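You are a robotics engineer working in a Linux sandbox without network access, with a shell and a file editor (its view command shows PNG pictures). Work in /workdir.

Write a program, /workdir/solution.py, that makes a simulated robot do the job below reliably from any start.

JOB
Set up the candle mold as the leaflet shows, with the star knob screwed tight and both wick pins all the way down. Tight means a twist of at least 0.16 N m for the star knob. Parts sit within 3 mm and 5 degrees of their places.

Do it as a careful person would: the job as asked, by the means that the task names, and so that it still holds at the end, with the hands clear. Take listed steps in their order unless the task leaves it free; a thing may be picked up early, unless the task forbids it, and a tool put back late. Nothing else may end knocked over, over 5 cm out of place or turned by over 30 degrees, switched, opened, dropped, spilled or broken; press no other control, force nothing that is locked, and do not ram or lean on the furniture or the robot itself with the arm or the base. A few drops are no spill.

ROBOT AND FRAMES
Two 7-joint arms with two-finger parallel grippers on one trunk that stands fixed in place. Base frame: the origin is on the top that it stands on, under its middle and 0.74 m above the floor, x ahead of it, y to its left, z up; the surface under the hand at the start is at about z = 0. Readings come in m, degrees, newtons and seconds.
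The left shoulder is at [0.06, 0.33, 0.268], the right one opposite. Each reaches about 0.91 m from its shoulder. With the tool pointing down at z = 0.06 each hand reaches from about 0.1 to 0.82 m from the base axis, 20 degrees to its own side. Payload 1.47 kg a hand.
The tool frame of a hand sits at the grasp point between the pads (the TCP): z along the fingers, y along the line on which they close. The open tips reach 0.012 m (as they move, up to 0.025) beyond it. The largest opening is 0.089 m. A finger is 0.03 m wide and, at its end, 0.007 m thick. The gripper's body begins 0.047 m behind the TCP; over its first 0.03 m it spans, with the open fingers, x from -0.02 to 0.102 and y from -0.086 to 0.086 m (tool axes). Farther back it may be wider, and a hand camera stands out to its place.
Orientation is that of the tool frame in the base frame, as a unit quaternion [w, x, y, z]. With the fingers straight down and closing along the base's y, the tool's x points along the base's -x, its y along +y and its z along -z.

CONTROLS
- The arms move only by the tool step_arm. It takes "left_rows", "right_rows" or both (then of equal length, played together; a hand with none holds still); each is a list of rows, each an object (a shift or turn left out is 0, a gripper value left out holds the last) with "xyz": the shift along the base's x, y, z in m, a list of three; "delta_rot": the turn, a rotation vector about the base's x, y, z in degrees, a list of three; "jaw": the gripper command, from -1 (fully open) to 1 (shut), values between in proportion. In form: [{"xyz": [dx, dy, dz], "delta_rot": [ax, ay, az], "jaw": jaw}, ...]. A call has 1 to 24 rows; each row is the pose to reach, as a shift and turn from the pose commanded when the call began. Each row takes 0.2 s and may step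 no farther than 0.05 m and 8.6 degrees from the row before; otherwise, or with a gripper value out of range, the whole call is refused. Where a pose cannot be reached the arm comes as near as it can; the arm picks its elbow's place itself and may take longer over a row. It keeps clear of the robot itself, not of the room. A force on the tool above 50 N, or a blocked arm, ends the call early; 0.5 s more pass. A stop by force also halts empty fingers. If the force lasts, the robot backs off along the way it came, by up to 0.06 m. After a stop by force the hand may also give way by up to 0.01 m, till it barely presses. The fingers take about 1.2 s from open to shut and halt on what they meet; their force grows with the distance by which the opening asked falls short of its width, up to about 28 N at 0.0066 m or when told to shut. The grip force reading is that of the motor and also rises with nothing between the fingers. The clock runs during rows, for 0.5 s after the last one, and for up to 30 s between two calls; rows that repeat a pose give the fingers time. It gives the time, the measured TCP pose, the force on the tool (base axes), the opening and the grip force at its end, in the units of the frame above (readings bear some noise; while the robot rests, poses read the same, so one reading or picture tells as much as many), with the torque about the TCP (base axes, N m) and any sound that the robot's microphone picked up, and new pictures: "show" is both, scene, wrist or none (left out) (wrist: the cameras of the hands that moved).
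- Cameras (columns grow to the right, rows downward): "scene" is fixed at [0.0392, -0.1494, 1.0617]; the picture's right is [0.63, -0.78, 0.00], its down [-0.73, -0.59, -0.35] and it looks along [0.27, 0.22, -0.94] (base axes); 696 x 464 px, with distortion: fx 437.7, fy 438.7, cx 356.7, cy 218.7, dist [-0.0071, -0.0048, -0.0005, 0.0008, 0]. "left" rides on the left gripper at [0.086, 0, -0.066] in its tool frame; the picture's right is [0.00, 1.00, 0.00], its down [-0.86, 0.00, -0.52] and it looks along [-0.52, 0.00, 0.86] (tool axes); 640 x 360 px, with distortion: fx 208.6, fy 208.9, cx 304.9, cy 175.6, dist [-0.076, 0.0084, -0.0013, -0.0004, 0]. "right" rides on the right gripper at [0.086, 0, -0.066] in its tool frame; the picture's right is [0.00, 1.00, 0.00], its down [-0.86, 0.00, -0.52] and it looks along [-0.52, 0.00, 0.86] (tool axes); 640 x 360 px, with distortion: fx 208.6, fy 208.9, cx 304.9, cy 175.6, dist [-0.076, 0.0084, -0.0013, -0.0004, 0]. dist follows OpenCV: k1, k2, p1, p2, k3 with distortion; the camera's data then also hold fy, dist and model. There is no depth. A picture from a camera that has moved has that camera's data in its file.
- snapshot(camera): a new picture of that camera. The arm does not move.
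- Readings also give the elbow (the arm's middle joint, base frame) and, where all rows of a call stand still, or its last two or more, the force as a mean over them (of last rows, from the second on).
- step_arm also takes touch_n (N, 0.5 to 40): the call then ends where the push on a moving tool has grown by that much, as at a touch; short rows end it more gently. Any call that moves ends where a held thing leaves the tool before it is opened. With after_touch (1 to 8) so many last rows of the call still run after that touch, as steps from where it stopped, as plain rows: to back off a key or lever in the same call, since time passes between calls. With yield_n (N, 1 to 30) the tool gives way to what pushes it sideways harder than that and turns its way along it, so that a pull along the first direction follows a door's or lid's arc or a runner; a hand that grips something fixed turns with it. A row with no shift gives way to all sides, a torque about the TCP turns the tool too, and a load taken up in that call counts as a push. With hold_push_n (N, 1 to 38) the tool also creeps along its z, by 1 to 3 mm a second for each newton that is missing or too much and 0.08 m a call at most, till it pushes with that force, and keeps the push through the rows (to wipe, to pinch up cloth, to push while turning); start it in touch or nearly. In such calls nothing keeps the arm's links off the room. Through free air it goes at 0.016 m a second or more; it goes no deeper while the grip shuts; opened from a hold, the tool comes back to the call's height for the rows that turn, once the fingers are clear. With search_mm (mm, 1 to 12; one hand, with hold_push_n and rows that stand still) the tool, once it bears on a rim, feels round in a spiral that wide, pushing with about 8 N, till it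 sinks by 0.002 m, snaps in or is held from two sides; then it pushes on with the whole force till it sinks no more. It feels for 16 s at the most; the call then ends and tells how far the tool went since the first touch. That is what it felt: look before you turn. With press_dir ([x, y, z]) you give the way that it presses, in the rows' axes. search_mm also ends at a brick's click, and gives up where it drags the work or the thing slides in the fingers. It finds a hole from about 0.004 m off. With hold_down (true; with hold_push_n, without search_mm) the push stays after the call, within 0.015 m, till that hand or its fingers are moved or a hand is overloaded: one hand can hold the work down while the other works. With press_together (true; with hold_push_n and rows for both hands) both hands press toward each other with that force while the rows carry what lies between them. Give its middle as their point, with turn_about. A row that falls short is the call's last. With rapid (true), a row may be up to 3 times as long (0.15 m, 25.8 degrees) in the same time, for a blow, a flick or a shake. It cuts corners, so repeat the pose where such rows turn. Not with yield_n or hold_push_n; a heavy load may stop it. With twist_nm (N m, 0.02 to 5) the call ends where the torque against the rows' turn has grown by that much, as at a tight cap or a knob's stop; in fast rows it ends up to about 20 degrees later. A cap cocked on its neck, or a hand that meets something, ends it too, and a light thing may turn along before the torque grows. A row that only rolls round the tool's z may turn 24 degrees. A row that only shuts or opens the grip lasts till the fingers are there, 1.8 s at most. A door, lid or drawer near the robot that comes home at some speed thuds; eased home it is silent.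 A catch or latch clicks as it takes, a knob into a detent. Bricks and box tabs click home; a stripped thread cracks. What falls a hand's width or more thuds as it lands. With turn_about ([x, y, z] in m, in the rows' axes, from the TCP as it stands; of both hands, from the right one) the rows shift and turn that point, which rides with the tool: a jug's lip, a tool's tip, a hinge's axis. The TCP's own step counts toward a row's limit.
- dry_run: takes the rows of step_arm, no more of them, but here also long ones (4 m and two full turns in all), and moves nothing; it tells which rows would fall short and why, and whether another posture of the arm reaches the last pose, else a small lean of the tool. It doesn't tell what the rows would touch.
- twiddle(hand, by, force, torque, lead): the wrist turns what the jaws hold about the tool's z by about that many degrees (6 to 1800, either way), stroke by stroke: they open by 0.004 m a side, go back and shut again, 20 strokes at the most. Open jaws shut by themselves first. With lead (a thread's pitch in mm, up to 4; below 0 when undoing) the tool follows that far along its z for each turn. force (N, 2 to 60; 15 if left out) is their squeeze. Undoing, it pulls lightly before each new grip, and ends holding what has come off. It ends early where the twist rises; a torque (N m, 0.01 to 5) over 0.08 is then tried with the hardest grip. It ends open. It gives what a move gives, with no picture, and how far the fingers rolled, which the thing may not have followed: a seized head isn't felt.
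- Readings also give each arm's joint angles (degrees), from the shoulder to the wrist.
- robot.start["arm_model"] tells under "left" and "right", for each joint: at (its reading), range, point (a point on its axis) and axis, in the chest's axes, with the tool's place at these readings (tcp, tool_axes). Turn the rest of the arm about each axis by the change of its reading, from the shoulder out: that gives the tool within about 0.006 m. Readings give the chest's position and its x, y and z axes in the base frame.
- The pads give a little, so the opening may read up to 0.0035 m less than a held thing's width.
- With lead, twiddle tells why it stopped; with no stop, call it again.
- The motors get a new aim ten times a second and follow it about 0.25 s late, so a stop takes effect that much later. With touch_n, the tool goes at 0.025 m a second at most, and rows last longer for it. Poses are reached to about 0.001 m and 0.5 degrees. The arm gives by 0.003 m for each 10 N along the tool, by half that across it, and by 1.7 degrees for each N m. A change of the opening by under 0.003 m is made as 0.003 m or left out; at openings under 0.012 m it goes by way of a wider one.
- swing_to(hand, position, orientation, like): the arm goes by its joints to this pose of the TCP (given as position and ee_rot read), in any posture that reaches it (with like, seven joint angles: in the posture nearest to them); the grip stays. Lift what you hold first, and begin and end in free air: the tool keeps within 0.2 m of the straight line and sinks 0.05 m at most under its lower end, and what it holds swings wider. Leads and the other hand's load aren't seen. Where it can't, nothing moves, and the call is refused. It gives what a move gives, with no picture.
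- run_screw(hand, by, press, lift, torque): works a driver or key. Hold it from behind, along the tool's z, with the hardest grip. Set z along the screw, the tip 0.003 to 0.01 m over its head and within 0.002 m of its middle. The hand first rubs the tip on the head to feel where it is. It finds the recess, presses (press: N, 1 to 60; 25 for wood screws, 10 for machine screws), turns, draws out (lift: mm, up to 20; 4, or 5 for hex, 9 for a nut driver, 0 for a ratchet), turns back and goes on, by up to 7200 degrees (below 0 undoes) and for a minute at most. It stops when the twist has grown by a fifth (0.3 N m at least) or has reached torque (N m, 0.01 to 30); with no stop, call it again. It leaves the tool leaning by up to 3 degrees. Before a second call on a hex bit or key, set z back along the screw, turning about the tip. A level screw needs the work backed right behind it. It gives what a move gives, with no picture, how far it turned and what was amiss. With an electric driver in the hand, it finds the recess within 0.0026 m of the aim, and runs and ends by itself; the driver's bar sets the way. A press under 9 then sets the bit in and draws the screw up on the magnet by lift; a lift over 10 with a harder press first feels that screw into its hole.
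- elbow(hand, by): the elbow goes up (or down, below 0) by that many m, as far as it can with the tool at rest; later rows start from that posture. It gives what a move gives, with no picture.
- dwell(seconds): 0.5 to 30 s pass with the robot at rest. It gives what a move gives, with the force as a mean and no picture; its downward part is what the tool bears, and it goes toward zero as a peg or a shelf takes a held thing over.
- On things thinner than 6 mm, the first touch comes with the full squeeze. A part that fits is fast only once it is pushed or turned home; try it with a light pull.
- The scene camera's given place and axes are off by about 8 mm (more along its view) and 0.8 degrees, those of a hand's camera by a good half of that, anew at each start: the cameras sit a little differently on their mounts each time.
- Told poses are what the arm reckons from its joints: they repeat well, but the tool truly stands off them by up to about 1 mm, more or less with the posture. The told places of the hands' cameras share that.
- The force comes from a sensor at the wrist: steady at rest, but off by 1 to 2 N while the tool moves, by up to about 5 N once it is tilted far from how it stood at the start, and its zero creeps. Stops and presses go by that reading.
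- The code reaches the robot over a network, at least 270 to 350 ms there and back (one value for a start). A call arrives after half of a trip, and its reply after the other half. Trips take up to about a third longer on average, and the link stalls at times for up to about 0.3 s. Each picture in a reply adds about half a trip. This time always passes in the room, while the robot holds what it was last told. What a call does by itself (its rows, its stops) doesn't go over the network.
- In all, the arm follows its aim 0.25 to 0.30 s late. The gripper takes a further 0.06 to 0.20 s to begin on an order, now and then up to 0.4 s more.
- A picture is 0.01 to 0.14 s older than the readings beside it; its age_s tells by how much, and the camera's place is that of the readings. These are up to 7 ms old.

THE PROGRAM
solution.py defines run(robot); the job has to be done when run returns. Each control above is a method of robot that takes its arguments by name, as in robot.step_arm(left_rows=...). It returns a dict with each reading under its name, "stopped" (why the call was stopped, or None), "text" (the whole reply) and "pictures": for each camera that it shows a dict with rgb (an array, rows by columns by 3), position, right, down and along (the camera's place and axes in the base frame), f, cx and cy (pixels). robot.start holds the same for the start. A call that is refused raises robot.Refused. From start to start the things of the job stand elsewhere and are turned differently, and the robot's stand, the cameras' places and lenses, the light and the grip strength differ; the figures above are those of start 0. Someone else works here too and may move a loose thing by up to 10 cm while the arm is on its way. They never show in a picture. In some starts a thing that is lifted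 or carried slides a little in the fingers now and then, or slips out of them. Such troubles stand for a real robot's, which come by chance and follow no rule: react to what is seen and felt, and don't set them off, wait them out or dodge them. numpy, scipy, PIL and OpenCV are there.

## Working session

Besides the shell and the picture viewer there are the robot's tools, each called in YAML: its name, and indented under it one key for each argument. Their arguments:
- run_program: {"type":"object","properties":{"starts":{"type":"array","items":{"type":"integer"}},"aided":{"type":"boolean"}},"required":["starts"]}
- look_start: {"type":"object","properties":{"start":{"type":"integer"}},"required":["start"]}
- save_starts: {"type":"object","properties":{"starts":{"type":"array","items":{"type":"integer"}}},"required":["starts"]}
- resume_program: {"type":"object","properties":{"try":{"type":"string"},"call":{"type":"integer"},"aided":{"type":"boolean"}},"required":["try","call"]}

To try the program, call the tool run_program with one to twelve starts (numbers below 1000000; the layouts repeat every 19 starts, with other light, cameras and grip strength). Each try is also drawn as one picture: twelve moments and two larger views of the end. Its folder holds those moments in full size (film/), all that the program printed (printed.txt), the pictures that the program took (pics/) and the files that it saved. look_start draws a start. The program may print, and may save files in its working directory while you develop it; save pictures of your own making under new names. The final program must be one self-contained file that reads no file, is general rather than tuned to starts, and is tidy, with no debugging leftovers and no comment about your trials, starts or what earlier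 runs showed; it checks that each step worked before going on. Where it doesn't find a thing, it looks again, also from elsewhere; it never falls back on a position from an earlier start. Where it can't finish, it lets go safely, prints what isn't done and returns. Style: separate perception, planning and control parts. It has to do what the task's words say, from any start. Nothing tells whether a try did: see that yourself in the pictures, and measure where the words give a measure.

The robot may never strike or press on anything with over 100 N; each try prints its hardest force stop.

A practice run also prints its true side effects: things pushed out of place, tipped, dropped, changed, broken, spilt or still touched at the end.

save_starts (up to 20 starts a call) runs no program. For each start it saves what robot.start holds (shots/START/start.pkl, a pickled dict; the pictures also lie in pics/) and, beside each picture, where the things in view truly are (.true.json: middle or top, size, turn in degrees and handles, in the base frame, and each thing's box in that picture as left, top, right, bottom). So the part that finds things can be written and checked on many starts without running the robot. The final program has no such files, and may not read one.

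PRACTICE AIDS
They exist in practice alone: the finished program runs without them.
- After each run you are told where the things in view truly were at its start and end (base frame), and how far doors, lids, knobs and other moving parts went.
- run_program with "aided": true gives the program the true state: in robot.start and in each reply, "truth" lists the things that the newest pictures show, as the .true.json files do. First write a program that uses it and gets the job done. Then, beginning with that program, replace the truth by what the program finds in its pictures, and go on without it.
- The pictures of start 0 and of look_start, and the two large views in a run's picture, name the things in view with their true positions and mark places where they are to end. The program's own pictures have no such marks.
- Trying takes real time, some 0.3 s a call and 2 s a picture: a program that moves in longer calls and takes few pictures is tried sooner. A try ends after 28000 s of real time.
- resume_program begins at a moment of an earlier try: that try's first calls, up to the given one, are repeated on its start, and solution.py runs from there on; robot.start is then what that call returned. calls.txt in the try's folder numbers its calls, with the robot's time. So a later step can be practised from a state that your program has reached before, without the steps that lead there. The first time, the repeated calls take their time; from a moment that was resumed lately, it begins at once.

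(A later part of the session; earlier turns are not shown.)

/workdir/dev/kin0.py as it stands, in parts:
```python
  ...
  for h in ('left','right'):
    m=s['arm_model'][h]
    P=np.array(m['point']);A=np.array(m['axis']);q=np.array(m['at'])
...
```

View /workdir/pics/a.png

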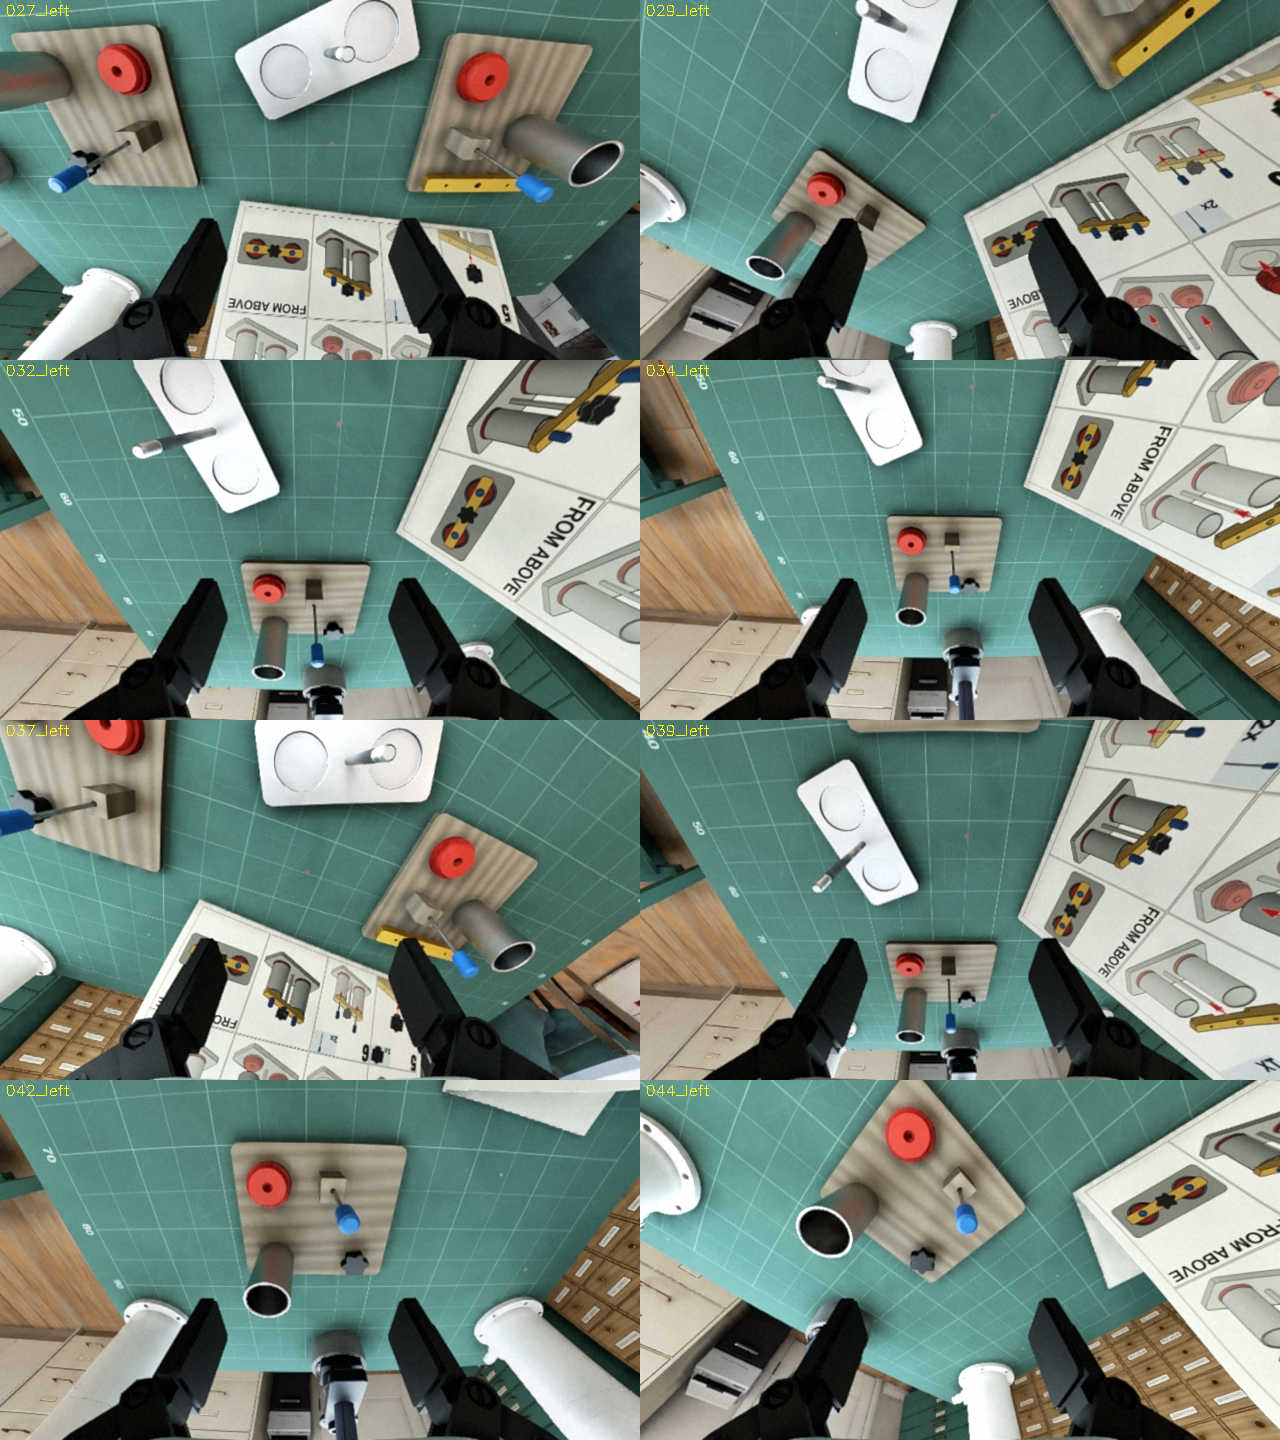

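View /workdir/pics/b.png

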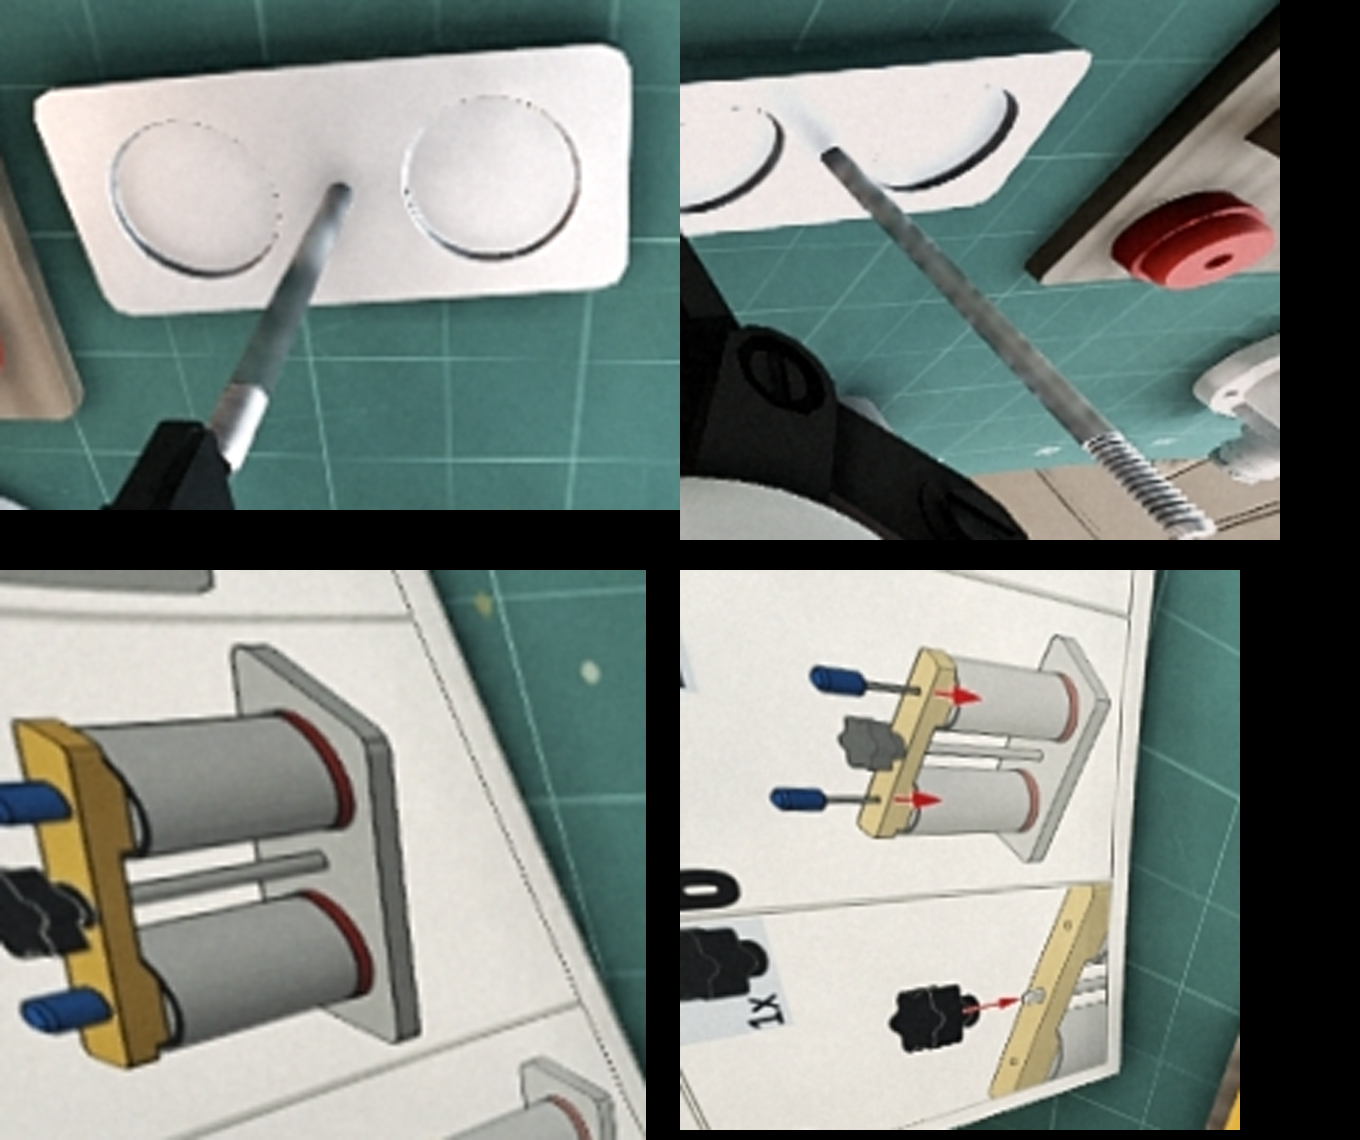

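```bash
mkdir -p /workdir/dev/src && cd /workdir/dev/src && cat > 00_head.py <<'EOF'
"""Sets up the two-cavity candle mold: seals, tubes, yoke, star knob, wick pins.

The file has five parts: geometry and the parts' shapes, perception, planning, control, and the job.
Poses are 4 x 4 matrices in the base frame; lengths are in m and angles in degrees.
"""
import heapq
import itertools
from dataclasses import dataclass, field

import cv2
import numpy as np
from scipy.spatial.distance import cdist
from scipy.spatial.transform import Rotation

SIDES = ("left", "right")
UP = np.array([0.0, 0.0, 1.0])


class Trouble(Exception):
    """A step did not work as planned; the job looks again and tries anew."""


# ======================================================================================================
# Geometry
# ======================================================================================================

def frame(rotation=None, origin=(0.0, 0.0, 0.0)):
    pose = np.eye(4)
    if rotation is not None:
        pose[:3, :3] = rotation
    pose[:3, 3] = origin
    return pose


def shift(x=0.0, y=0.0, z=0.0):
    return frame(None, (x, y, z))


def spin(axis, degrees):
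    """Turn about axis "x", "y" or "z"; an array of angles gives an array of poses."""
    angle = np.radians(np.asarray(degrees, float))
    i, j = {"x": (1, 2), "y": (2, 0), "z": (0, 1)}[axis]
    pose = np.zeros(angle.shape + (4, 4)) + np.eye(4)
    pose[..., i, i] = pose[..., j, j] = np.cos(angle)
    pose[..., j, i] = np.sin(angle)
    pose[..., i, j] = -pose[..., j, i]
    return pose


def invert(pose):
    return frame(pose[:3, :3].T, -pose[:3, :3].T @ pose[:3, 3])


def carry(pose, points):
    """Points given in a frame (or in each of many frames), in that frame's parent."""
    return np.asarray(points) @ np.swapaxes(pose[..., :3, :3], -1, -2) + (
        pose[:3, 3] if pose.ndim == 2 else pose[..., None, :3, 3])


def unit(vectors):
    return vectors / (np.linalg.norm(vectors, axis=-1, keepdims=True) + 1e-12)


def moved(pose, by):
    return frame(pose[:3, :3], pose[:3, 3] + by)


def difference(start, end):
    """The shift and the rotation vector, both in the parent's axes, that lead from start to end."""
    turn = Rotation.from_matrix(end[:3, :3] @ start[:3, :3].T).as_rotvec(degrees=True)
    return end[:3, 3] - start[:3, 3], turn


def between(start, end, step, turn_step):
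    """Poses on the straight way from start to end, without start."""
    way, turn = difference(start, end)
    count = int(np.ceil(max(np.linalg.norm(way) / step, np.linalg.norm(turn) / turn_step, 1e-6)))
    return [frame(Rotation.from_rotvec(turn * t, degrees=True).as_matrix() @ start[:3, :3], start[:3, 3] + way * t)
            for t in np.arange(1, count + 1) / count]


def angle_between(a, b):
    return float(np.degrees(np.arctan2(np.linalg.norm(np.cross(a, b)), np.dot(a, b))))


def heading(pose):
    return float(np.degrees(np.arctan2(pose[1, 0], pose[0, 0])))


def ring(radius, count, z=0.0):
    angle = np.arange(count) * 2 * np.pi / count
    return np.stack([radius * np.cos(angle), radius * np.sin(angle), np.full(count, z)], 1)


def lattice(xs, ys, zs):
    return np.array(list(itertools.product(xs, ys, zs)), float)


@dataclass
class Solid:
    """A box, or a drum about its own z, for collision checks."""
    pose: np.ndarray
    half: np.ndarray
    round: bool = False

    def at(self, pose):
        return Solid(pose @ self.pose, self.half, self.round)

    def distance(self, points):
        local = (points - self.pose[:3, 3]) @ self.pose[:3, :3]
        if self.round:
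            out = np.stack([np.hypot(local[..., 0], local[..., 1]), np.abs(local[..., 2])], -1) - self.half[1:]
        else:
            out = np.abs(local) - self.half
        return np.linalg.norm(np.maximum(out, 0), axis=-1) + np.minimum(out.max(-1), 0)

    def surface(self):
        """Points spread over the solid's outline."""
        xs, ys, zs = (np.linspace(-h, h, int(2 * h / 0.015) + 2) for h in self.half)
        local = np.vstack([ring(self.half[0], 8, z) for z in zs]) if self.round else lattice(xs, ys, zs)
        return carry(self.pose, local)


def box(length, width, bottom, top, x=0.0, y=0.0):
    return Solid(shift(x, y, (bottom + top) / 2), np.array([length, width, top - bottom]) / 2)


def drum(radius, bottom, top):
    return Solid(shift(z=(bottom + top) / 2), np.array([radius, radius, (top - bottom) / 2]), True)

EOF
cat > 10_parts.py <<'EOF'

# ======================================================================================================
# The kit. Each part has its origin under its middle and its z upward as it sits in the finished mold.
# ======================================================================================================

PLATE = (0.170, 0.076, 0.010)
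CAVITY_X, RECESS_RADIUS, RECESS_FLOOR = 0.045, 0.026, 0.007
POST_RADIUS, POST_TOP = 0.004, 0.124
FLANGE_RADIUS, FLANGE_TOP, PLUG_RADIUS, SEAL_TOP = 0.025, 0.008, 0.021, 0.018
TUBE_RADIUS, BORE_RADIUS, TUBE_LENGTH = 0.0245, 0.0215, 0.085
YOKE = (0.146, 0.020, 0.018)
HUB_RADIUS, HUB_TOP, STAR_RADIUS, STAR_FLATS, KNOB_TOP = 0.007, 0.008, 0.018, 0.032, 0.023
SHAFT_RADIUS, HEAD_RADIUS, HEAD_BOTTOM, PIN_TOP = 0.0015, 0.007, 0.096, 0.118
BOARD = (0.170, 0.190, 0.009)
HOLDER_SIZE, HOLDER_TOP, HOLDER_AT = 0.024, 0.049, (0.044, 0.012)
LEAFLET_WIDTH, LEAFLET_LENGTH, LEAFLET_LEAN, LEAFLET_DEPTH = 0.420, 0.297, 27.0, 0.193

SOLIDS = {
    "base": [box(PLATE[0], PLATE[1], 0, PLATE[2]), drum(POST_RADIUS, 0, POST_TOP)],
    "seal": [drum(FLANGE_RADIUS, 0, FLANGE_TOP), drum(PLUG_RADIUS, FLANGE_TOP, SEAL_TOP)],
    "tube": [drum(TUBE_RADIUS, 0, TUBE_LENGTH)],
    "yoke": [box(YOKE[0], YOKE[1], 0, YOKE[2])],
    "knob": [drum(HUB_RADIUS, 0, HUB_TOP), drum(STAR_RADIUS, HUB_TOP, KNOB_TOP)],
    "pin": [drum(SHAFT_RADIUS, 0, HEAD_BOTTOM), drum(HEAD_RADIUS, HEAD_BOTTOM, PIN_TOP)],
    "board": [box(BOARD[0], BOARD[1], 0, BOARD[2]), box(HOLDER_SIZE, HOLDER_SIZE, 0, HOLDER_TOP, *HOLDER_AT)],
    "leaflet": [box(LEAFLET_WIDTH, 0.02, 0, LEAFLET_LENGTH + 0.006, y=0.008).at(spin("x", -LEAFLET_LEAN)),
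                box(LEAFLET_WIDTH, 0.10, 0, 0.16, y=0.135), box(LEAFLET_WIDTH, LEAFLET_DEPTH, 0, 0.01, y=0.097)],
}


@dataclass(eq=False)
class Thing:
    kind: str
    pose: np.ndarray

    def solids(self):
        return [solid.at(self.pose) for solid in SOLIDS[self.kind]]

    @property
    def tilt(self):
        return angle_between(self.pose[:3, 2], UP)

EOF
cat > 30_planning.py <<'EOF'

# ======================================================================================================
# Planning
# ======================================================================================================

UPPER_ARM = np.array([0.0525, 0.0, 0.293])
FOREARM = np.array([-0.0775, 0.0, 0.3425])
WRIST_TO_TCP = np.array([-0.076, 0.0, 0.247])
TOOL_FLIP = np.diag([-1.0, -1.0, 1.0])
FULL_OPENING = 0.0889
LEAST_ELBOW_BEND = 38.0
FAR = 0.03


def rot(axis, radians):
    return spin(axis, np.degrees(radians))[..., :3, :3]


def tip_reach(opening):
    """How far the fingertips stand beyond the TCP."""
    return float(np.sqrt(0.055 ** 2 - (opening / 2 - 0.009) ** 2) - 0.030)


def hand_balls(opening):
    """Balls (centres in the tool frame, radii with their safety margins) that cover the hand."""
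    pad, tip = opening / 2, tip_reach(opening)
    swing = np.arcsin((pad - 0.009) / 0.055) + np.radians(27)
    pivot = np.array([0, 0.035, -0.091])
    knuckle = pivot + 0.049 * np.array([0, np.sin(swing), np.cos(swing)])
    across = np.linspace(-0.0145, 0.0145, 7)
    finger = [(lattice(across, (pad + 0.0005, pad + 0.0065), (tip - 0.0005, tip - 0.006)), 0.002),
              (lattice(across, (pad + 0.0005, pad + 0.0125), tip - np.array([0.013, 0.021, 0.029])), 0.003),
              (lattice((-0.009, 0, 0.009), (pad + 0.009,), tip - np.array([0.038, 0.048])), 0.012),
              (np.linspace([0, pad + 0.011, tip - 0.046], knuckle, 5), 0.013),
              (np.linspace(knuckle, pivot, 4)[1:3], 0.013)]
    body = [(lattice((-0.008, 0.008), np.linspace(-0.04, 0.04, 7), (-0.059, -0.075)), 0.017),
            (lattice((-0.005, 0.005), np.linspace(-0.03, 0.03, 5), (-0.097,)), 0.027),
            (lattice((0,), (-0.018, 0, 0.018), (-0.122, -0.145)), 0.041),
            (lattice((-0.045, -0.034), (-0.008, 0.008), (-0.092, -0.106, -0.12)), 0.017),
            (np.linspace([0.035, 0, -0.122], [0.08, 0, -0.092], 6), 0.012),
            (lattice((0.085, 0.101), (-0.007, 0.007), (-0.069, -0.087)), 0.021)]
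    groups = finger + [(centres * (1, -1, 1), radius) for centres, radius in finger] + body
    return (np.vstack([centres for centres, _ in groups]),
            np.concatenate([np.full(len(centres), radius) for centres, radius in groups]))


class Arm:
    """Kinematics of one arm; joint angles are in degrees, as the robot reads them."""

    LINK_RADII = np.repeat([0.075, 0.070, 0.058], [5, 7, 4])

    def __init__(self, side, start):
        model = start["arm_model"][side]
        self.side = side
        self.shoulder = np.array(model["point"][0]) + start["chest position"]
        self.signs = np.where(np.arange(7) % 2, 1.0, np.sign(model["axis"][0][2]))
        self.low, self.high = np.array(model["range"]).T + [[6.0], [-6.0]]
        self.low[3] = LEAST_ELBOW_BEND

    def _chain(self, joints):
        angles = np.radians(np.asarray(joints) * self.signs)
        turns = list(itertools.accumulate((rot("zy"[i % 2], angles[..., i]) for i in range(7)), np.matmul))
        elbow = self.shoulder + turns[2] @ UPPER_ARM
        wrist = elbow + turns[3] @ FOREARM
        return turns, elbow, wrist, wrist + turns[5] @ WRIST_TO_TCP

    def tool(self, joints):
        turns, _, _, tcp = self._chain(joints)
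        pose = np.zeros(tcp.shape[:-1] + (4, 4)) + np.eye(4)
        pose[..., :3, :3], pose[..., :3, 3] = turns[6] @ TOOL_FLIP, tcp
        return pose

    def link_balls(self, joints):
        """Centres of balls (with LINK_RADII) along the upper arm, the forearm and the wrist."""
        turns, elbow, wrist, tcp = self._chain(joints)
        forearm = elbow + turns[3] @ (FOREARM * (1, 0, 0.3))
        neck = wrist + turns[5] @ (WRIST_TO_TCP * (1, 0, 0))
        flange = tcp - 0.17 * turns[6][..., 2]
        spans = [(self.shoulder + 0 * elbow, elbow, np.linspace(0, 1, 5)), (elbow, forearm, [0.5]),
                 (forearm, wrist, np.linspace(0, 1, 6)), (wrist, neck, [0.5]), (neck, flange, [0, 0.5, 1])]
        return np.stack([a + (b - a) * t for a, b, ts in spans for t in ts], -2)

    def within_limits(self, joints):
        return ((joints > self.low) & (joints < self.high)).all(-1)

    def postures(self, pose):
        """All joint angles, in steps of the last joint, that give this tool pose."""
        last = np.radians(np.arange(-168.0, 169.0, 1.5))
        hand = pose[:3, :3] @ TOOL_FLIP @ rot("z", -last)
        to_wrist = pose[:3, 3] - hand @ WRIST_TO_TCP - self.shoulder
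        upper, fore = np.linalg.norm(UPPER_ARM), np.linalg.norm(FOREARM)
        cosine = ((to_wrist ** 2).sum(1) - upper ** 2 - fore ** 2) / (2 * upper * fore)
        bend = (np.arccos(np.clip(cosine, -1, 1)) + np.arctan2(UPPER_ARM[0], UPPER_ARM[2])
                - np.arctan2(FOREARM[0], FOREARM[2]))
        span = UPPER_ARM + rot("y", bend) @ FOREARM
        lean = np.arctan2(span[:, 0], span[:, 2])
        line, hinge = unit(to_wrist), hand[:, :, 1]
        along = (hinge * line).sum(1)
        across = hinge - along[:, None] * line
        swivel = -along / (np.tan(bend - lean) * np.linalg.norm(across, axis=1) + 1e-12)
        valid = (np.abs(cosine) < 1) & (np.abs(swivel) < 1)
        swivel, across, found = np.clip(swivel, -1, 1)[:, None], unit(across), []
        for turn, flip in itertools.product((1, -1), repeat=2):
            out = swivel * across + turn * np.sqrt(1 - swivel ** 2) * np.cross(line, across)
            arm = np.stack([out, np.cross(line, out), line], -1) @ rot("y", -lean)
            rest = np.swapaxes(arm @ rot("y", bend), 1, 2) @ hand
            angles = [np.arctan2(flip * arm[:, 1, 2], flip * arm[:, 0, 2]),
                      flip * np.arccos(np.clip(arm[:, 2, 2], -1, 1)),
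                      np.arctan2(flip * arm[:, 2, 1], -flip * arm[:, 2, 0]), bend,
                      np.arctan2(-rest[:, 0, 1], rest[:, 1, 1]), np.arctan2(-rest[:, 2, 0], rest[:, 2, 2]), last]
            joints = np.degrees(np.stack(angles, 1)) * self.signs
            found.append(joints[valid & self.within_limits(joints)])
        return np.vstack(found)

    def strain(self, joints):
        """How awkward postures are: 0 for an upright elbow and joints far from their ends."""
        room = np.minimum(joints - self.low, self.high - joints)
        return ((joints[..., 2] / 70) ** 2 + (joints[..., 4] / 110) ** 2 + (joints[..., 0] / 200) ** 2
                + 2.0 * (joints[..., 5] < -5) + (np.maximum(0, 1 - room / 25) ** 2).sum(-1))

    def follow(self, joints, poses):
        """The joint path of least motion along straight lines through poses, or None if there is none."""
        joints = np.array(joints, float)
        path, last = [joints], self.tool(joints)
        for corner in poses:
            for goal in between(last, corner, 0.012, 5.0):
                for _ in range(2):
                    turns, elbow, wrist, tcp = self._chain(joints)
                    axes = np.array([turns[i][:, 2 - i % 2] for i in range(7)]) * self.signs[:, None]
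                    pivots = np.array([self.shoulder] * 3 + [elbow, wrist, wrist, tcp])
                    jacobian = np.vstack([np.cross(axes, tcp - pivots).T, axes.T])
                    way, turn = difference(frame(turns[6] @ TOOL_FLIP, tcp), goal)
                    step = np.linalg.lstsq(jacobian, np.r_[way, np.radians(turn)], rcond=None)[0]
                    joints = joints + np.degrees(step)
                if np.abs(joints - path[-1]).max() > 14 or not self.within_limits(joints):
                    return None
                path.append(joints)
            last = corner
        return np.array(path)


class Space:
    """What one arm has to keep clear of: the table, the things on it and the rest of the robot."""

    MAST = [drum(0.055, 0, 0.09), box(0.19, 0.06, 0, 0.125, x=-0.03),
            drum(0.04, 0, 0.95).at(shift(0.016, 0, 0) @ spin("y", -13.7))]

    def __init__(self, arm, things, other_arm, other_joints):
        self.arm = arm
        self.solids = [solid for thing in things for solid in thing.solids()] + self.MAST
        self.solids.append(drum(0.07, 0, 0.33).at(shift(*other_arm.shoulder[:2])))
        self.column = drum(0.07, 0, 0.33).at(shift(*arm.shoulder[:2]))
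        hand, radii = hand_balls(FULL_OPENING)
        self.other = np.vstack([other_arm.link_balls(other_joints), carry(other_arm.tool(other_joints), hand[::3])])
        self.other_radii = np.r_[Arm.LINK_RADII, radii[::3] + 0.015]

    def gaps(self, centres, radii, solids):
        """For each set of balls, its least gap (up to FAR) to the table, the other arm and each solid."""
        flat, sizes = centres.reshape(-1, 3), np.tile(radii, len(centres))
        low, high = flat.min(0) - radii.max() - FAR, flat.max(0) + radii.max() + FAR
        gaps = np.full((len(solids) + 2, len(flat)), FAR)
        gaps[0] = np.minimum(flat[:, 2] - sizes, FAR)
        near = ((self.other + self.other_radii[:, None] > low) & (self.other - self.other_radii[:, None] < high)).all(1)
        if near.any():
            gaps[1] = np.minimum((cdist(flat, self.other[near]) - self.other_radii[near]).min(1) - sizes, FAR)
        for row, solid in zip(gaps[2:], solids):
            middle, extent = solid.pose[:3, 3], np.abs(solid.pose[:3, :3]) @ solid.half
            if (middle + extent > low).all() and (middle - extent < high).all():
                close = np.flatnonzero(np.abs(flat[:, 2] - middle[2]) - sizes < extent[2] + FAR)
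                row[close] = np.minimum(solid.distance(flat[close]) - sizes[close], FAR)
        return gaps.reshape(len(gaps), len(centres), -1).min(2).T

    def hand_gaps(self, poses, opening):
        centres, radii = hand_balls(opening)
        return self.gaps(carry(np.asarray(poses), centres), radii, self.solids + [self.column])

    def load_gaps(self, poses, load):
        """Gaps of a held part, whose pose is given in the tool frame."""
        points = np.vstack([solid.surface() for solid in load.solids()])
        return self.gaps(carry(np.asarray(poses), points), np.full(len(points), 0.003), self.solids + [self.column])

    def link_gaps(self, path):
        balls, radii = self.arm.link_balls(path), Arm.LINK_RADII
        hand, sizes = hand_balls(FULL_OPENING)
        hand = carry(self.arm.tool(path), hand[::5])
        own = np.linalg.norm(hand[:, :, None] - balls[:, None, :4], axis=-1) - sizes[::5, None] - radii[:4]
        return np.min([self.gaps(balls[:, 1:], radii[1:], self.solids).min(1), own.min((1, 2)),
                       (self.column.distance(balls[:, 9:]) - radii[9:]).min(1) + 0.015], 0)

    def path_gaps(self, path, opening, load=None):
        poses = self.arm.tool(path)
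        gaps = np.minimum(self.link_gaps(path), self.hand_gaps(poses, opening).min(1))
        return gaps if load is None else np.minimum(gaps, self.load_gaps(poses, load).min(1))


def swing_is_clear(space, start, end, opening, load):
    """Whether the straight way in joint space is free, with more room in its middle than at its ends."""
    path = np.linspace(start, end, int(np.abs(end - start).max() / 3) + 3)
    tcp = space.arm.tool(path)[:, :3, 3]
    chord = unit(tcp[-1] - tcp[0])
    along = np.clip((tcp - tcp[0]) @ chord, 0, np.linalg.norm(tcp[-1] - tcp[0]))
    if (np.linalg.norm(tcp - tcp[0] - along[:, None] * chord, axis=1).max() > 0.16
            or tcp[:, 2].min() < min(tcp[0, 2], tcp[-1, 2]) - 0.03):
        return False
    gaps = space.path_gaps(path, opening, load)
    from_ends = [gaps[i] - 0.002 + 0.1 * np.linalg.norm(tcp - tcp[i], axis=1) for i in (0, -1)]
    return bool((gaps >= np.minimum(0.02, np.minimum(*from_ends))).all())


def plan_swings(space, start, goal, opening, load=None, barred=()):
    """Postures to swing through from start to goal, by a lazy shortest-path search; None if there is no way."""
    arm, nodes = space.arm, [np.array(start, float), np.array(goal, float)]
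    for seed, rise, inward in itertools.product(nodes[:2], (0.06, 0.14, 0.24), (0.0, 0.1, 0.2)):
        pose = arm.tool(seed)
        home = unit((arm.shoulder - pose[:3, 3]) * (1, 1, 0))
        path = arm.follow(seed, [moved(pose, rise * UP + inward * home)])
        if path is not None:
            nodes.append(path[-1])
    for t, back in itertools.product((0.0, 0.25, 0.5, 0.75, 1.0), (-10.0, -35.0)):
        blend = nodes[0] + t * (nodes[1] - nodes[0])
        nodes.append(np.array([blend[0] + blend[2], back, 0.0, 85.0 - back, 0.0, 95.0, blend[6]]))
    queue, reached = [(0.0, 0, ())], set()
    while queue:
        cost, node, trail = heapq.heappop(queue)
        if node in reached:
            continue
        if trail and (any(np.allclose(nodes[trail[-1]], a, atol=3) and np.allclose(nodes[node], b, atol=3)
                          for a, b in barred)
                      or not swing_is_clear(space, nodes[trail[-1]], nodes[node], opening, load)):
            continue
        if node == 1:
            return [nodes[i] for i in trail[1:] + (1,)]
        reached.add(node)
        for other in set(range(len(nodes))) - reached:
            if other == 1 or arm.within_limits(nodes[other]):
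                ahead = np.abs(nodes[other] - nodes[1]).max() + 50 * (other != 1)
                behind = np.abs(nodes[node] - nodes[1]).max() + 50
                step = np.abs(nodes[other] - nodes[node]).max() + 50
                heapq.heappush(queue, (cost + step + ahead - behind, other, trail + (node,)))
    return None

EOF
```

```text
(no output)
```

```bash
cd /workdir/dev/src && cat > 35_grasps.py <<'EOF'

@dataclass(eq=False)
class Grasp:
    """A tool pose in the part's frame, the opening that holds the part, and the opening to come with."""
    pose: np.ndarray
    width: float
    pitch: float
    cost: float

    @property
    def wide(self):
        return min(self.width + 0.018, FULL_OPENING)


def grasp_on_axis(width, height, pitch, across=0.0, turn=0.0, along=0.0, cost=0.0):
    """The part's axis crosses the fingertips' edge at this height, "across" off the edge's middle."""
    pose = (spin("z", turn) @ shift(along, 0, height) @ spin("x", 180) @ spin("y", pitch)
            @ shift(-across, 0, -tip_reach(width)))
    return Grasp(pose, width, pitch, cost + (abs(pitch) / 25) ** 1.5 + 0.3 * (pitch < 0))


def grasps_of(kind):
    found = []
    for pitch in (0, 10, -10, 20, -20, 30, -30, 40, -40, 50, -50, 60, -60):
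        sine = np.sin(np.radians(abs(pitch)))
        corner = -np.sign(pitch) * min(0.008, 0.0004 * abs(pitch))
        dip = (0.015 - abs(corner)) * sine
        if kind == "seal" and abs(pitch) <= 40:
            found.append(grasp_on_axis(2 * PLUG_RADIUS, FLANGE_TOP + 0.001 + dip, pitch, corner))
        elif kind == "tube":
            found += [grasp_on_axis(2 * TUBE_RADIUS, TUBE_LENGTH - depth, pitch, corner, cost=cost)
                      for depth, cost in ((0.030, 0.0), (0.018, 1.0))]
        elif kind == "yoke" and abs(pitch) <= 30:
            found.append(grasp_on_axis(YOKE[1], 0.004 + 0.015 * sine, pitch))
        elif kind == "knob":
            found += [grasp_on_axis(width, max(HUB_TOP, 0.003 + 0.015 * sine), pitch, turn=turn, cost=cost)
                      for width, turn, cost in ((STAR_FLATS, 0, 0.0), (2 * STAR_RADIUS, 30, 1.0))]
        elif kind == "pin":
            found.append(grasp_on_axis(2 * HEAD_RADIUS, HEAD_BOTTOM + 0.003 + dip, pitch, corner))
    return found


def twins_of(kind):
    """Motions that leave a part looking the same."""
    turns = spin("z", np.arange(0, 360, {"yoke": 180, "knob": 60}.get(kind, 12)))
    if kind == "tube":
        return np.concatenate([turns, shift(z=TUBE_LENGTH) @ spin("x", 180) @ turns])
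    return turns


@dataclass
class Visit:
    """A reach to a tool pose: the posture to begin in, and the corners of the ways in and out."""
    side: str
    joints: np.ndarray
    way_in: list
    way_out: list
    cost: float


CLEAR_HEIGHT = 0.145


def ways_up(arm, pose, first, below):
    """Ways from a tool pose, through a first shift, to where what hangs "below" the TCP is over everything."""
    near = moved(pose, first)
    home = unit((arm.shoulder - pose[:3, 3]) * (1, 1, 0))
    rise = max(CLEAR_HEIGHT + below - near[2, 3], 0.015)
    for inward in (0.0, 0.04, 0.09, 0.15, -0.05):
        yield [near, moved(near, rise * UP + inward * home)]


def hang_of(load):
    return max(0.03, -min(solid.surface()[:, 2].min() for solid in load.solids()))


def plan_visit(space, pose, opening, load, back_off, lift, joints_now, taking):
    """Plans the empty way (along the fingers) and the loaded way (upward) to and from a tool pose."""
    arm = space.arm
    postures = arm.postures(pose)
    if not len(postures):
        return None
    costs = arm.strain(postures) + np.abs(postures - joints_now).max(1) / 300
    costs[space.link_gaps(postures) < 0] = np.inf
    below = hang_of(Thing(load.kind, frame(pose[:3, :3]) @ load.pose))

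    def first_free(joints, ways, held):
        for way in ways:
            path = arm.follow(joints, way)
            if (path is not None and space.path_gaps(path, opening).min() > 0
                    and (not held or space.load_gaps(arm.tool(path[int(lift / 0.012) + 1:]), load).min() > 0)):
                return way, path[-1]
        return None

    for _ in range(4):
        best = int(np.argmin(costs))
        if not np.isfinite(costs[best]):
            break
        joints, cost = postures[best], costs[best]
        costs[np.abs(postures - joints).max(1) < 25] = np.inf
        empty = first_free(joints, ways_up(arm, pose, -back_off * pose[:3, 2], 0.03), False)
        loaded = empty and first_free(joints, ways_up(arm, pose, lift * UP, below), True)
        if loaded:
            (way_in, begin), (way_out, _) = (empty, loaded) if taking else (loaded, empty)
            return Visit(arm.side, begin, way_in[::-1] + [pose], way_out, float(cost))
    return None


def tool_poses(space, part_poses, grasp):
    """The (cost, tool pose) pairs of a grasp at which the hand is free and maybe in reach, cheapest first."""
    poses = part_poses @ grasp.pose
    wrist = poses[:, :3, 3] - WRIST_TO_TCP[2] * poses[:, :3, 2] - space.arm.shoulder
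    poses = poses[(poses[:, 2, 2] < -0.3) & (np.linalg.norm(wrist, axis=1) < 0.72)]
    if not len(poses):
        return []
    gaps = np.minimum(space.hand_gaps(poses, grasp.wide), space.hand_gaps(poses, grasp.width))
    costs = (np.maximum(0, 1 - gaps / 0.015) ** 2).sum(1) + 2 * (1 + poses[:, 2, 2]) + 3 * np.abs(poses[:, 2, 1])
    return [(costs[i], poses[i]) for i in np.argsort(costs) if gaps[i].min() > 0]


def best_visit(space, kind, part_poses, grasp, joints_now, taking, lift):
    """The best of the first few visits that work with this grasp at any of the part's poses."""
    load, best, tries = Thing(kind, invert(grasp.pose)), None, 0
    for cost, pose in tool_poses(space, part_poses, grasp):
        if best is not None and (cost + 0.3 > best.cost or tries > 5):
            break
        visit = plan_visit(space, pose, grasp.wide, load, 0.04, lift, joints_now, taking)
        tries += visit is not None
        if visit is not None and (best is None or visit.cost + cost < best.cost):
            visit.cost += cost
            best = visit
    return best

EOF
cat > 40_control.py <<'EOF'

# ======================================================================================================
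# Control
# ======================================================================================================

class Hands:
    """Moves the arms and keeps their newest readings."""

    def __init__(self, robot):
        self.robot = robot
        self.state = robot.start

    def call(self, control, **arguments):
        try:
            reply = getattr(self.robot, control)(**arguments)
        except self.robot.Refused as refusal:
            raise Trouble(f"{control} was refused: {refusal}") from None
        if "left_position" in reply:
            self.state = reply
        return reply

    def pose(self, side):
        w, x, y, z = self.state[side + "_ee_rot"]
        return frame(Rotation.from_quat([x, y, z, w]).as_matrix(), self.state[side + "_position"])

    def joints(self, side):
        return np.array(self.state[side + "_joint angles"], float)

    def opening(self, side):
        return self.state[side + "_opening"]

    def force(self, side):
        return np.array(self.state[side + "_contact_force"], float)

    def swing(self, arm, joints):
        pose = arm.tool(joints)
        x, y, z, w = Rotation.from_matrix(pose[:3, :3]).as_quat().tolist()
        reply = self.call("swing_to", hand=arm.side, position=pose[:3, 3].tolist(), orientation=[w, x, y, z],
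                          like=joints.tolist())
        if reply["stopped"]:
            raise Trouble(f"the {arm.side} arm was stopped on its way: {reply['stopped']}")

    def rows(self, side, corners, step=0.04, opening=None):
        start = last = self.pose(side)
        rows = []
        for corner in corners:
            for pose in between(last, corner, step, 8.0):
                way, turn = difference(start, pose)
                rows.append({"xyz": way.tolist(), "delta_rot": turn.tolist()})
                if opening is not None:
                    rows[-1]["jaw"] = jaw_for(opening)
            last = corner
        return rows

    def move(self, side, corners, step=0.04, opening=None, **options):
        """Goes along straight lines through the corners; returns why it was stopped, or None."""
        while True:
            rows = self.rows(side, corners, step, opening)
            if len(rows) <= 24:
                return self.call("step_arm", **{side + "_rows": rows}, **options)["stopped"]
            step *= 1.3

    def grip(self, side, opening):
        self.call("step_arm", **{side + "_rows": [{"jaw": jaw_for(opening)}]})
        return self.opening(side)


def jaw_for(opening):
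    return float(np.clip(1 - 2 * opening / FULL_OPENING, -1, 1))

EOF
cd /workdir; cat > dev/truthlib.py <<'EOF'

def things_from_truth(truth):
    out=[]
    for t in truth:
        kind=t['name'].split()[-1]; c=np.array(t['centre']); R=spin('z',t['yaw'])
        if kind=='leaflet': T=shift(c[0],c[1])@R@shift(y=-0.0965)
        elif kind=='board': T=shift(c[0],c[1])@R
        else: T=shift(*c)@R@spin('x',t['tilt'] if t['tilt']>3 else 0)@shift(z=-t['size'][2]/2)
        out.append(Thing(kind,T))
    return out
EOF
cat > dev/e3.py <<'EOF'
import pickle,time
def run(robot):
    H=Hands(robot); arms={s:Arm(s,robot.start) for s in SIDES}; other={'left':'right','right':'left'}
    things=things_from_truth(robot.start['truth']); log=[]
    def shot(h,tag):
        o=H.call('snapshot',camera=h); log.append(dict(tag=tag,side=h,pic=o['pictures'][h],state={k:v for k,v in H.state.items() if k not in('pictures','text')},truth=o['truth']))
        pickle.dump(log,open('log.pkl','wb'))
    def space(s,without=None): return Space(arms[s],[t for t in things if t is not without],arms[other[s]],H.joints(other[s]))
    def travel(s,q,without=None,load=None):
        path=plan_swings(space(s,without),H.joints(s),q,H.opening(s),load)
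        for n in path:
            H.swing(arms[s],n); print('swing',s,n.round(1).tolist(),H.joints(s).tolist(),H.state['time_s'])
    def goto(s,T,**k):
        qs=arms[s].postures(T); travel(s,qs[np.argmin(arms[s].strain(qs))],**k)
    def down(x,y,z,yaw): return shift(x,y,z)@spin('z',yaw)@spin('x',180)
    def state(s,tag): print(tag,H.state['time_s'],H.state[s+'_position'],H.force(s),H.opening(s),H.state[s+'_grasp_force'],H.state['stopped'])
    side=frame(np.array([[0,0,1],[-1,0,0],[0,-1,0]]).T)
    goto('right',down(0.3,-0.35,0.42,-20))
    b=[t for t in things if t.kind=='base'][0].pose
    goto('left',down(b[0,3],b[1,3],0.3,0)); shot('left','cal')
    b=[t for t in things_from_truth(log[-1]['truth']) if t.kind=='base'][0].pose
    for yaw,z,back in [(0,0.17,0.05),(-50,0.17,0.05),(-90,0.3,0.03),(50,0.17,0.05),(100,0.17,0.05),(100,0.3,0.03)]:
        H.move('left',[down(b[0,3],b[1,3],z,yaw)@shift(-back)]); shot('left','cal')
    goto('left',moved(side,(0.4,0.08,0.42)))
    kinds=['knob'] if b[1,3]>0 else ['seal','yoke','pin','tube']
    for kind in kinds:
        things[:]=things_from_truth(H.call('snapshot',camera='scene')['truth'])
        th=[t for t in things if t.kind==kind and t.pose[0,3]<0.4][0]
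        t0=time.time(); g=grasps_of(kind)[0]
        if kind=='seal': g=grasp_on_axis(0.042,0.011,0)
        if kind=='knob': g=grasp_on_axis(0.032,0.012,0)
        sp=space('right',th)
        if kind=='pin': sp=Space(arms['right'],[t for t in things if t is not th and t.kind!='board'],arms['left'],H.joints('left'))
        v=best_visit(sp,kind,th.pose@twins_of(kind),g,H.joints('right'),True,0.05 if kind=='pin' else 0.02)
        print(kind,'plan',time.time()-t0,v.cost,v.joints)
        travel('right',v.joints); shot('right',kind+' hover')
        H.move('right',[v.way_in[1]],opening=g.wide); shot('right',kind+' near'); state('right','near')
        H.move('right',[v.way_in[2]],touch_n=5); state('right','at'); H.grip('right',0); state('right','shut'); shot('right',kind+' gripped')
        H.move('right',v.way_out); state('right','lifted'); shot('right',kind+' lifted')
        load=Thing(kind,invert(g.pose))
        yaw=0 if kind=='yoke' else -90
        z={'seal':0.52,'knob':0.52,'yoke':0.52,'pin':0.55,'tube':0.55}[kind]
        goto('right',down(0.4,-0.1,z,yaw),without=th,load=load)
        H.move('left',[moved(side,(0.4,-0.04,0.42))]); shot('left',kind+' side')
        H.move('left',[moved(side,(0.4,0.01,0.42))])
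        T=moved(frame(spin('x',50)[:3,:3]@down(0,0,0,yaw)[:3,:3]),(0.4,-0.14 if kind in('pin','tube') else -0.06,0.49))
        if kind=='pin': T=moved(down(0.4,-0.1,0.6,yaw),(0,0.04,0))
        H.move('right',[T]); shot('left',kind+' under')
        H.move('right',[down(0.4,-0.1,z,yaw)]); H.move('left',[moved(side,(0.4,0.08,0.42))])
        qs=arms['right'].follow(v.joints,[v.way_out[1]])[-1]
        travel('right',qs,without=th,load=load)
        H.move('right',[moved(v.way_in[2],(0,0,0.05 if kind=='pin' else 0.012))])
        H.move('right',[moved(v.way_in[2],(0,0,-0.002))],touch_n=3); state('right','put'); H.grip('right',g.wide); H.move('right',v.way_in[1::-1])
EOF
cat > dev/build.sh <<'EOF'
#!/bin/bash
cd /workdir; cat dev/src/[0-4]*.py dev/truthlib.py "$@" > solution.py
EOF
chmod +x dev/build.sh; dev/build.sh dev/e3.py
cat > dev/mock0.py <<'EOF'
import sys,pickle,json,time
sys.path.insert(0,'/workdir')
import numpy as np, solution as S
from scipy.spatial.transform import Rotation
class Mock:
    class Refused(Exception): pass
    def __init__(s,st):
        s.start=pickle.load(open(f'/workdir/shots/{st}/start.pkl','rb')); s.truth=json.load(open(f'/workdir/shots/{st}/pics/000_scene.true.json'))['things']; s.start['truth']=s.truth
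        s.arms={h:S.Arm(h,s.start) for h in S.SIDES}; s.q={h:np.array(s.start[h+'_joint angles']) for h in S.SIDES}; s.op={h:0.0889 for h in S.SIDES}
    def out(s):
        o=dict(s.start)
        for h in S.SIDES:
            T=s.arms[h].tool(s.q[h]); x,y,z,w=Rotation.from_matrix(T[:3,:3]).as_quat()
            o[h+'_position']=T[:3,3].round(4).tolist(); o[h+'_ee_rot']=[w,x,y,z]; o[h+'_joint angles']=s.q[h].round(1).tolist(); o[h+'_opening']=s.op[h]
        return o
    def snapshot(s,camera): return dict(pictures={camera:None},truth=s.truth)
    def swing_to(s,hand,position,orientation,like): s.q[hand]=np.array(like); return s.out()
    def step_arm(s,**k):
        for h in S.SIDES:
            if h+'_rows' in k:
                T=s.arms[h].tool(s.q[h]); ps=[S.frame(Rotation.from_rotvec(r.get('delta_rot',[0,0,0]),degrees=True).as_matrix()@T[:3,:3],T[:3,3]+r.get('xyz',[0,0,0])) for r in k[h+'_rows']]
                path=s.arms[h].follow(s.q[h],ps); assert path is not None,(h,s.q[h])
                o='left' if h=='right' else 'right'
                g=S.Space(s.arms[h],[],s.arms[o],s.q[o]).path_gaps(path,s.op[h]).min()
                if g<0: print('   close to the robot',h,g)
                s.q[h]=path[-1]
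        return s.out()
if __name__=='__main__':
    import os; os.chdir('/tmp'); S.run(Mock(int(sys.argv[1])))
EOF
python3 dev/mock0.py 9; python3 dev/mock0.py 20
```

```text
swing right [-2.4, -41.6, -1.3, 119.9, -0.9, 101.6, 16.5] [-2.4, -41.6, -1.3, 119.9, -0.9, 101.6, 16.5] 0.0
swing left [36.2, 17.7, 5.8, 82.5, -1.8, 79.8, 42.0] [36.2, 17.7, 5.8, 82.5, -1.8, 79.8, 42.0] 0.0
swing left [44.0, -28.5, -35.3, 142.1, 81.6, 71.8, -118.5] [44.0, -28.5, -35.3, 142.1, 81.6, 71.8, -118.5] 0.0
seal plan 0.036788225173950195 0.5067228937994419 [ 23.90858399 -20.85958114  17.83707519 145.9020143    7.72037408
  54.28325557  84.11895812]
swing right [23.9, -20.9, 17.8, 145.9, 7.7, 54.3, 84.1] [23.9, -20.9, 17.8, 145.9, 7.7, 54.3, 84.1] 0.0
near 0.0 [0.317, -0.095, 0.0837] [0. 0. 0.] 0.0889 0.0 None
at 0.0 [0.317, -0.095, 0.0436] [0. 0. 0.] 0.0889 0.0 None
shut 0.0 [0.317, -0.095, 0.0436] [0. 0. 0.] 0.0889 0.0 None
lifted 0.0 [0.317, -0.095, 0.1797] [0. 0. 0.] 0.0889 0.0 None
swing right [75.4, -0.8, -40.7, 67.5, -0.5, 113.1, 124.5] [75.4, -0.8, -40.7, 67.5, -0.5, 113.1, 124.5] 0.0
swing right [23.9, -21.3, 17.7, 145.4, 7.7, 55.2, 84.1] [23.9, -21.3, 17.7, 145.4, 7.7, 55.2, 84.1] 0.0
put 0.0 [0.317, -0.095, 0.0417] [0. 0. 0.] 0.0889 0.0 None
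yoke plan 0.028471708297729492 1.4299554907532919 [ 51.07215367  -5.58276183   8.08219542 132.25109421   0.97769984
  53.28055909  58.53191644]
swing right [51.1, -5.6, 8.1, 132.3, 1.0, 53.3, 58.5] [51.1, -5.6, 8.1, 132.3, 1.0, 53.3, 58.5] 0.0
near 0.0 [0.275, 0.032, 0.078] [0. 0. 0.] 0.0889 0.0 None
at 0.0 [0.275, 0.032, 0.038] [0. 0. 0.] 0.0889 0.0 None
shut 0.0 [0.275, 0.032, 0.038] [0. 0. 0.] 0.0889 0.0 None
lifted 0.0 [0.275, 0.032, 0.175] [0. 0. 0.] 0.0889 0.0 None
swing right [51.0, -27.7, 5.6, 112.0, 2.6, 95.6, 56.3] [51.0, -27.7, 5.6, 112.0, 2.6, 95.6, 56.3] 0.0
swing right [75.4, -0.8, -40.7, 67.5, -0.5, 113.1, 34.5] [75.4, -0.8, -40.7, 67.5, -0.5, 113.1, 34.5] 0.0
swing right [51.1, -27.7, 5.6, 112.0, 2.6, 95.6, 56.3] [51.1, -27.7, 5.6, 112.0, 2.6, 95.6, 56.3] 0.0
swing right [51.1, -5.6, 8.1, 132.3, 1.0, 53.3, 58.5] [51.1, -5.6, 8.1, 132.3, 1.0, 53.3, 58.5] 0.0
put 0.0 [0.275, 0.032, 0.036] [0. 0. 0.] 0.0889 0.0 None
pin plan 0.026191234588623047 0.09171227315898389 [ 4.96795513e+01 -1.09797793e+01 -1.93986790e-01  1.35224832e+02
 -4.46957059e-02  5.57548938e+01  4.95142673e+01]
swing right [51.7, -30.0, 6.6, 143.4, 3.6, 66.5, 56.0] [51.7, -30.0, 6.6, 143.4, 3.6, 66.5, 56.0] 0.0
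swing right [49.7, -11.0, -0.2, 135.2, -0.0, 55.8, 49.5] [49.7, -11.0, -0.2, 135.2, -0.0, 55.8, 49.5] 0.0
near 0.0 [0.319, -0.027, 0.1749] [0. 0. 0.] 0.0889 0.0 None
at 0.0 [0.319, -0.027, 0.135] [0. 0. 0.] 0.0889 0.0 None
shut 0.0 [0.319, -0.027, 0.135] [0. 0. 0.] 0.0889 0.0 None
lifted 0.0 [0.319, -0.027, 0.269] [0. 0. 0.] 0.0889 0.0 None
swing right [45.8, -35.0, 0.0, 120.0, 0.0, 95.0, 68.2] [45.8, -35.0, 0.0, 120.0, 0.0, 95.0, 68.2] 0.0
swing right [29.3, 5.5, 5.6, 53.6, -0.6, 120.9, 124.5] [29.3, 5.5, 5.6, 53.6, -0.6, 120.9, 124.5] 0.0
swing right [-2.4, -41.6, -1.3, 120.0, -0.9, 101.6, 16.5] [-2.4, -41.6, -1.3, 120.0, -0.9, 101.6, 16.5] 0.0
swing left [28.4, 10.4, 4.5, 92.3, -0.8, 77.3, 33.0] [28.4, 10.4, 4.5, 92.3, -0.8, 77.3, 33.0] 0.0
swing left [44.2, -28.6, -35.5, 142.1, 81.5, 71.7, -118.5] [44.2, -28.6, -35.5, 142.1, 81.5, 71.7, -118.5] 0.0
knob plan 0.030617713928222656 1.1507501709138166 [ 81.18895882 -17.86199213 -15.68078647 143.65496885  -5.90202295
  53.72768547 150.72915657]
swing right [81.2, -17.9, -15.7, 143.7, -5.9, 53.7, 150.7] [81.2, -17.9, -15.7, 143.7, -5.9, 53.7, 150.7] 0.0
near 0.0 [0.213, -0.003, 0.0861] [0. 0. 0.] 0.0889 0.0 None
at 0.0 [0.213, -0.003, 0.046] [0. 0. 0.] 0.0889 0.0 None
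shut 0.0 [0.213, -0.003, 0.046] [0. 0. 0.] 0.0889 0.0 None
lifted 0.0 [0.213, -0.003, 0.1816] [0. 0. 0.] 0.0889 0.0 None
swing right [82.4, -20.4, -13.2, 104.7, -4.6, 95.2, 150.7] [82.4, -20.4, -13.2, 104.7, -4.6, 95.2, 150.7] 0.0
swing right [74.6, -0.8, -39.9, 67.5, -0.5, 113.0, 124.5] [74.6, -0.8, -39.9, 67.5, -0.5, 113.0, 124.5] 0.0
swing right [82.1, -20.4, -12.9, 104.7, -4.5, 95.2, 150.6] [82.1, -20.4, -12.9, 104.7, -4.5, 95.2, 150.6] 0.0
swing right [81.2, -18.5, -15.6, 143.0, -5.9, 55.0, 150.8] [81.2, -18.5, -15.6, 143.0, -5.9, 55.0, 150.8] 0.0
put 0.0 [0.213, -0.003, 0.0441] [0. 0. 0.] 0.0889 0.0 NoneTraceback (most recent call last):
  File "/workdir/dev/mock0.py", line 29, in <module>
    import os; os.chdir('/tmp'); S.run(Mock(int(sys.argv[1])))
                                 ~~~~~^^^^^^^^^^^^^^^^^^^^^^^^
  File "/workdir/solution.py", line 674, in run
    H.move('right',[T]); shot('left',kind+' under')
    ~~~~~~^^^^^^^^^^^^^
  File "/workdir/solution.py", line 606, in move
    return self.call("step_arm", **{side + "_rows": rows}, **options)["stopped"]
           ~~~~~~~~~^^^^^^^^^^^^^^^^^^^^^^^^^^^^^^^^^^^^^^^^^^^^^^^^^
  File "/workdir/solution.py", line 561, in call
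    reply = getattr(self.robot, control)(**arguments)
  File "/workdir/dev/mock0.py", line 22, in step_arm
    path=s.arms[h].follow(s.q[h],ps); assert path is not None,(h,s.q[h])
                                             ^^^^^^^^^^^^^^^^
AssertionError: ('right', array([ 29.28271731,   5.49878937,   5.56107496,  53.63189819,
        -0.6200309 , 120.89355697, 124.5       ]))
```

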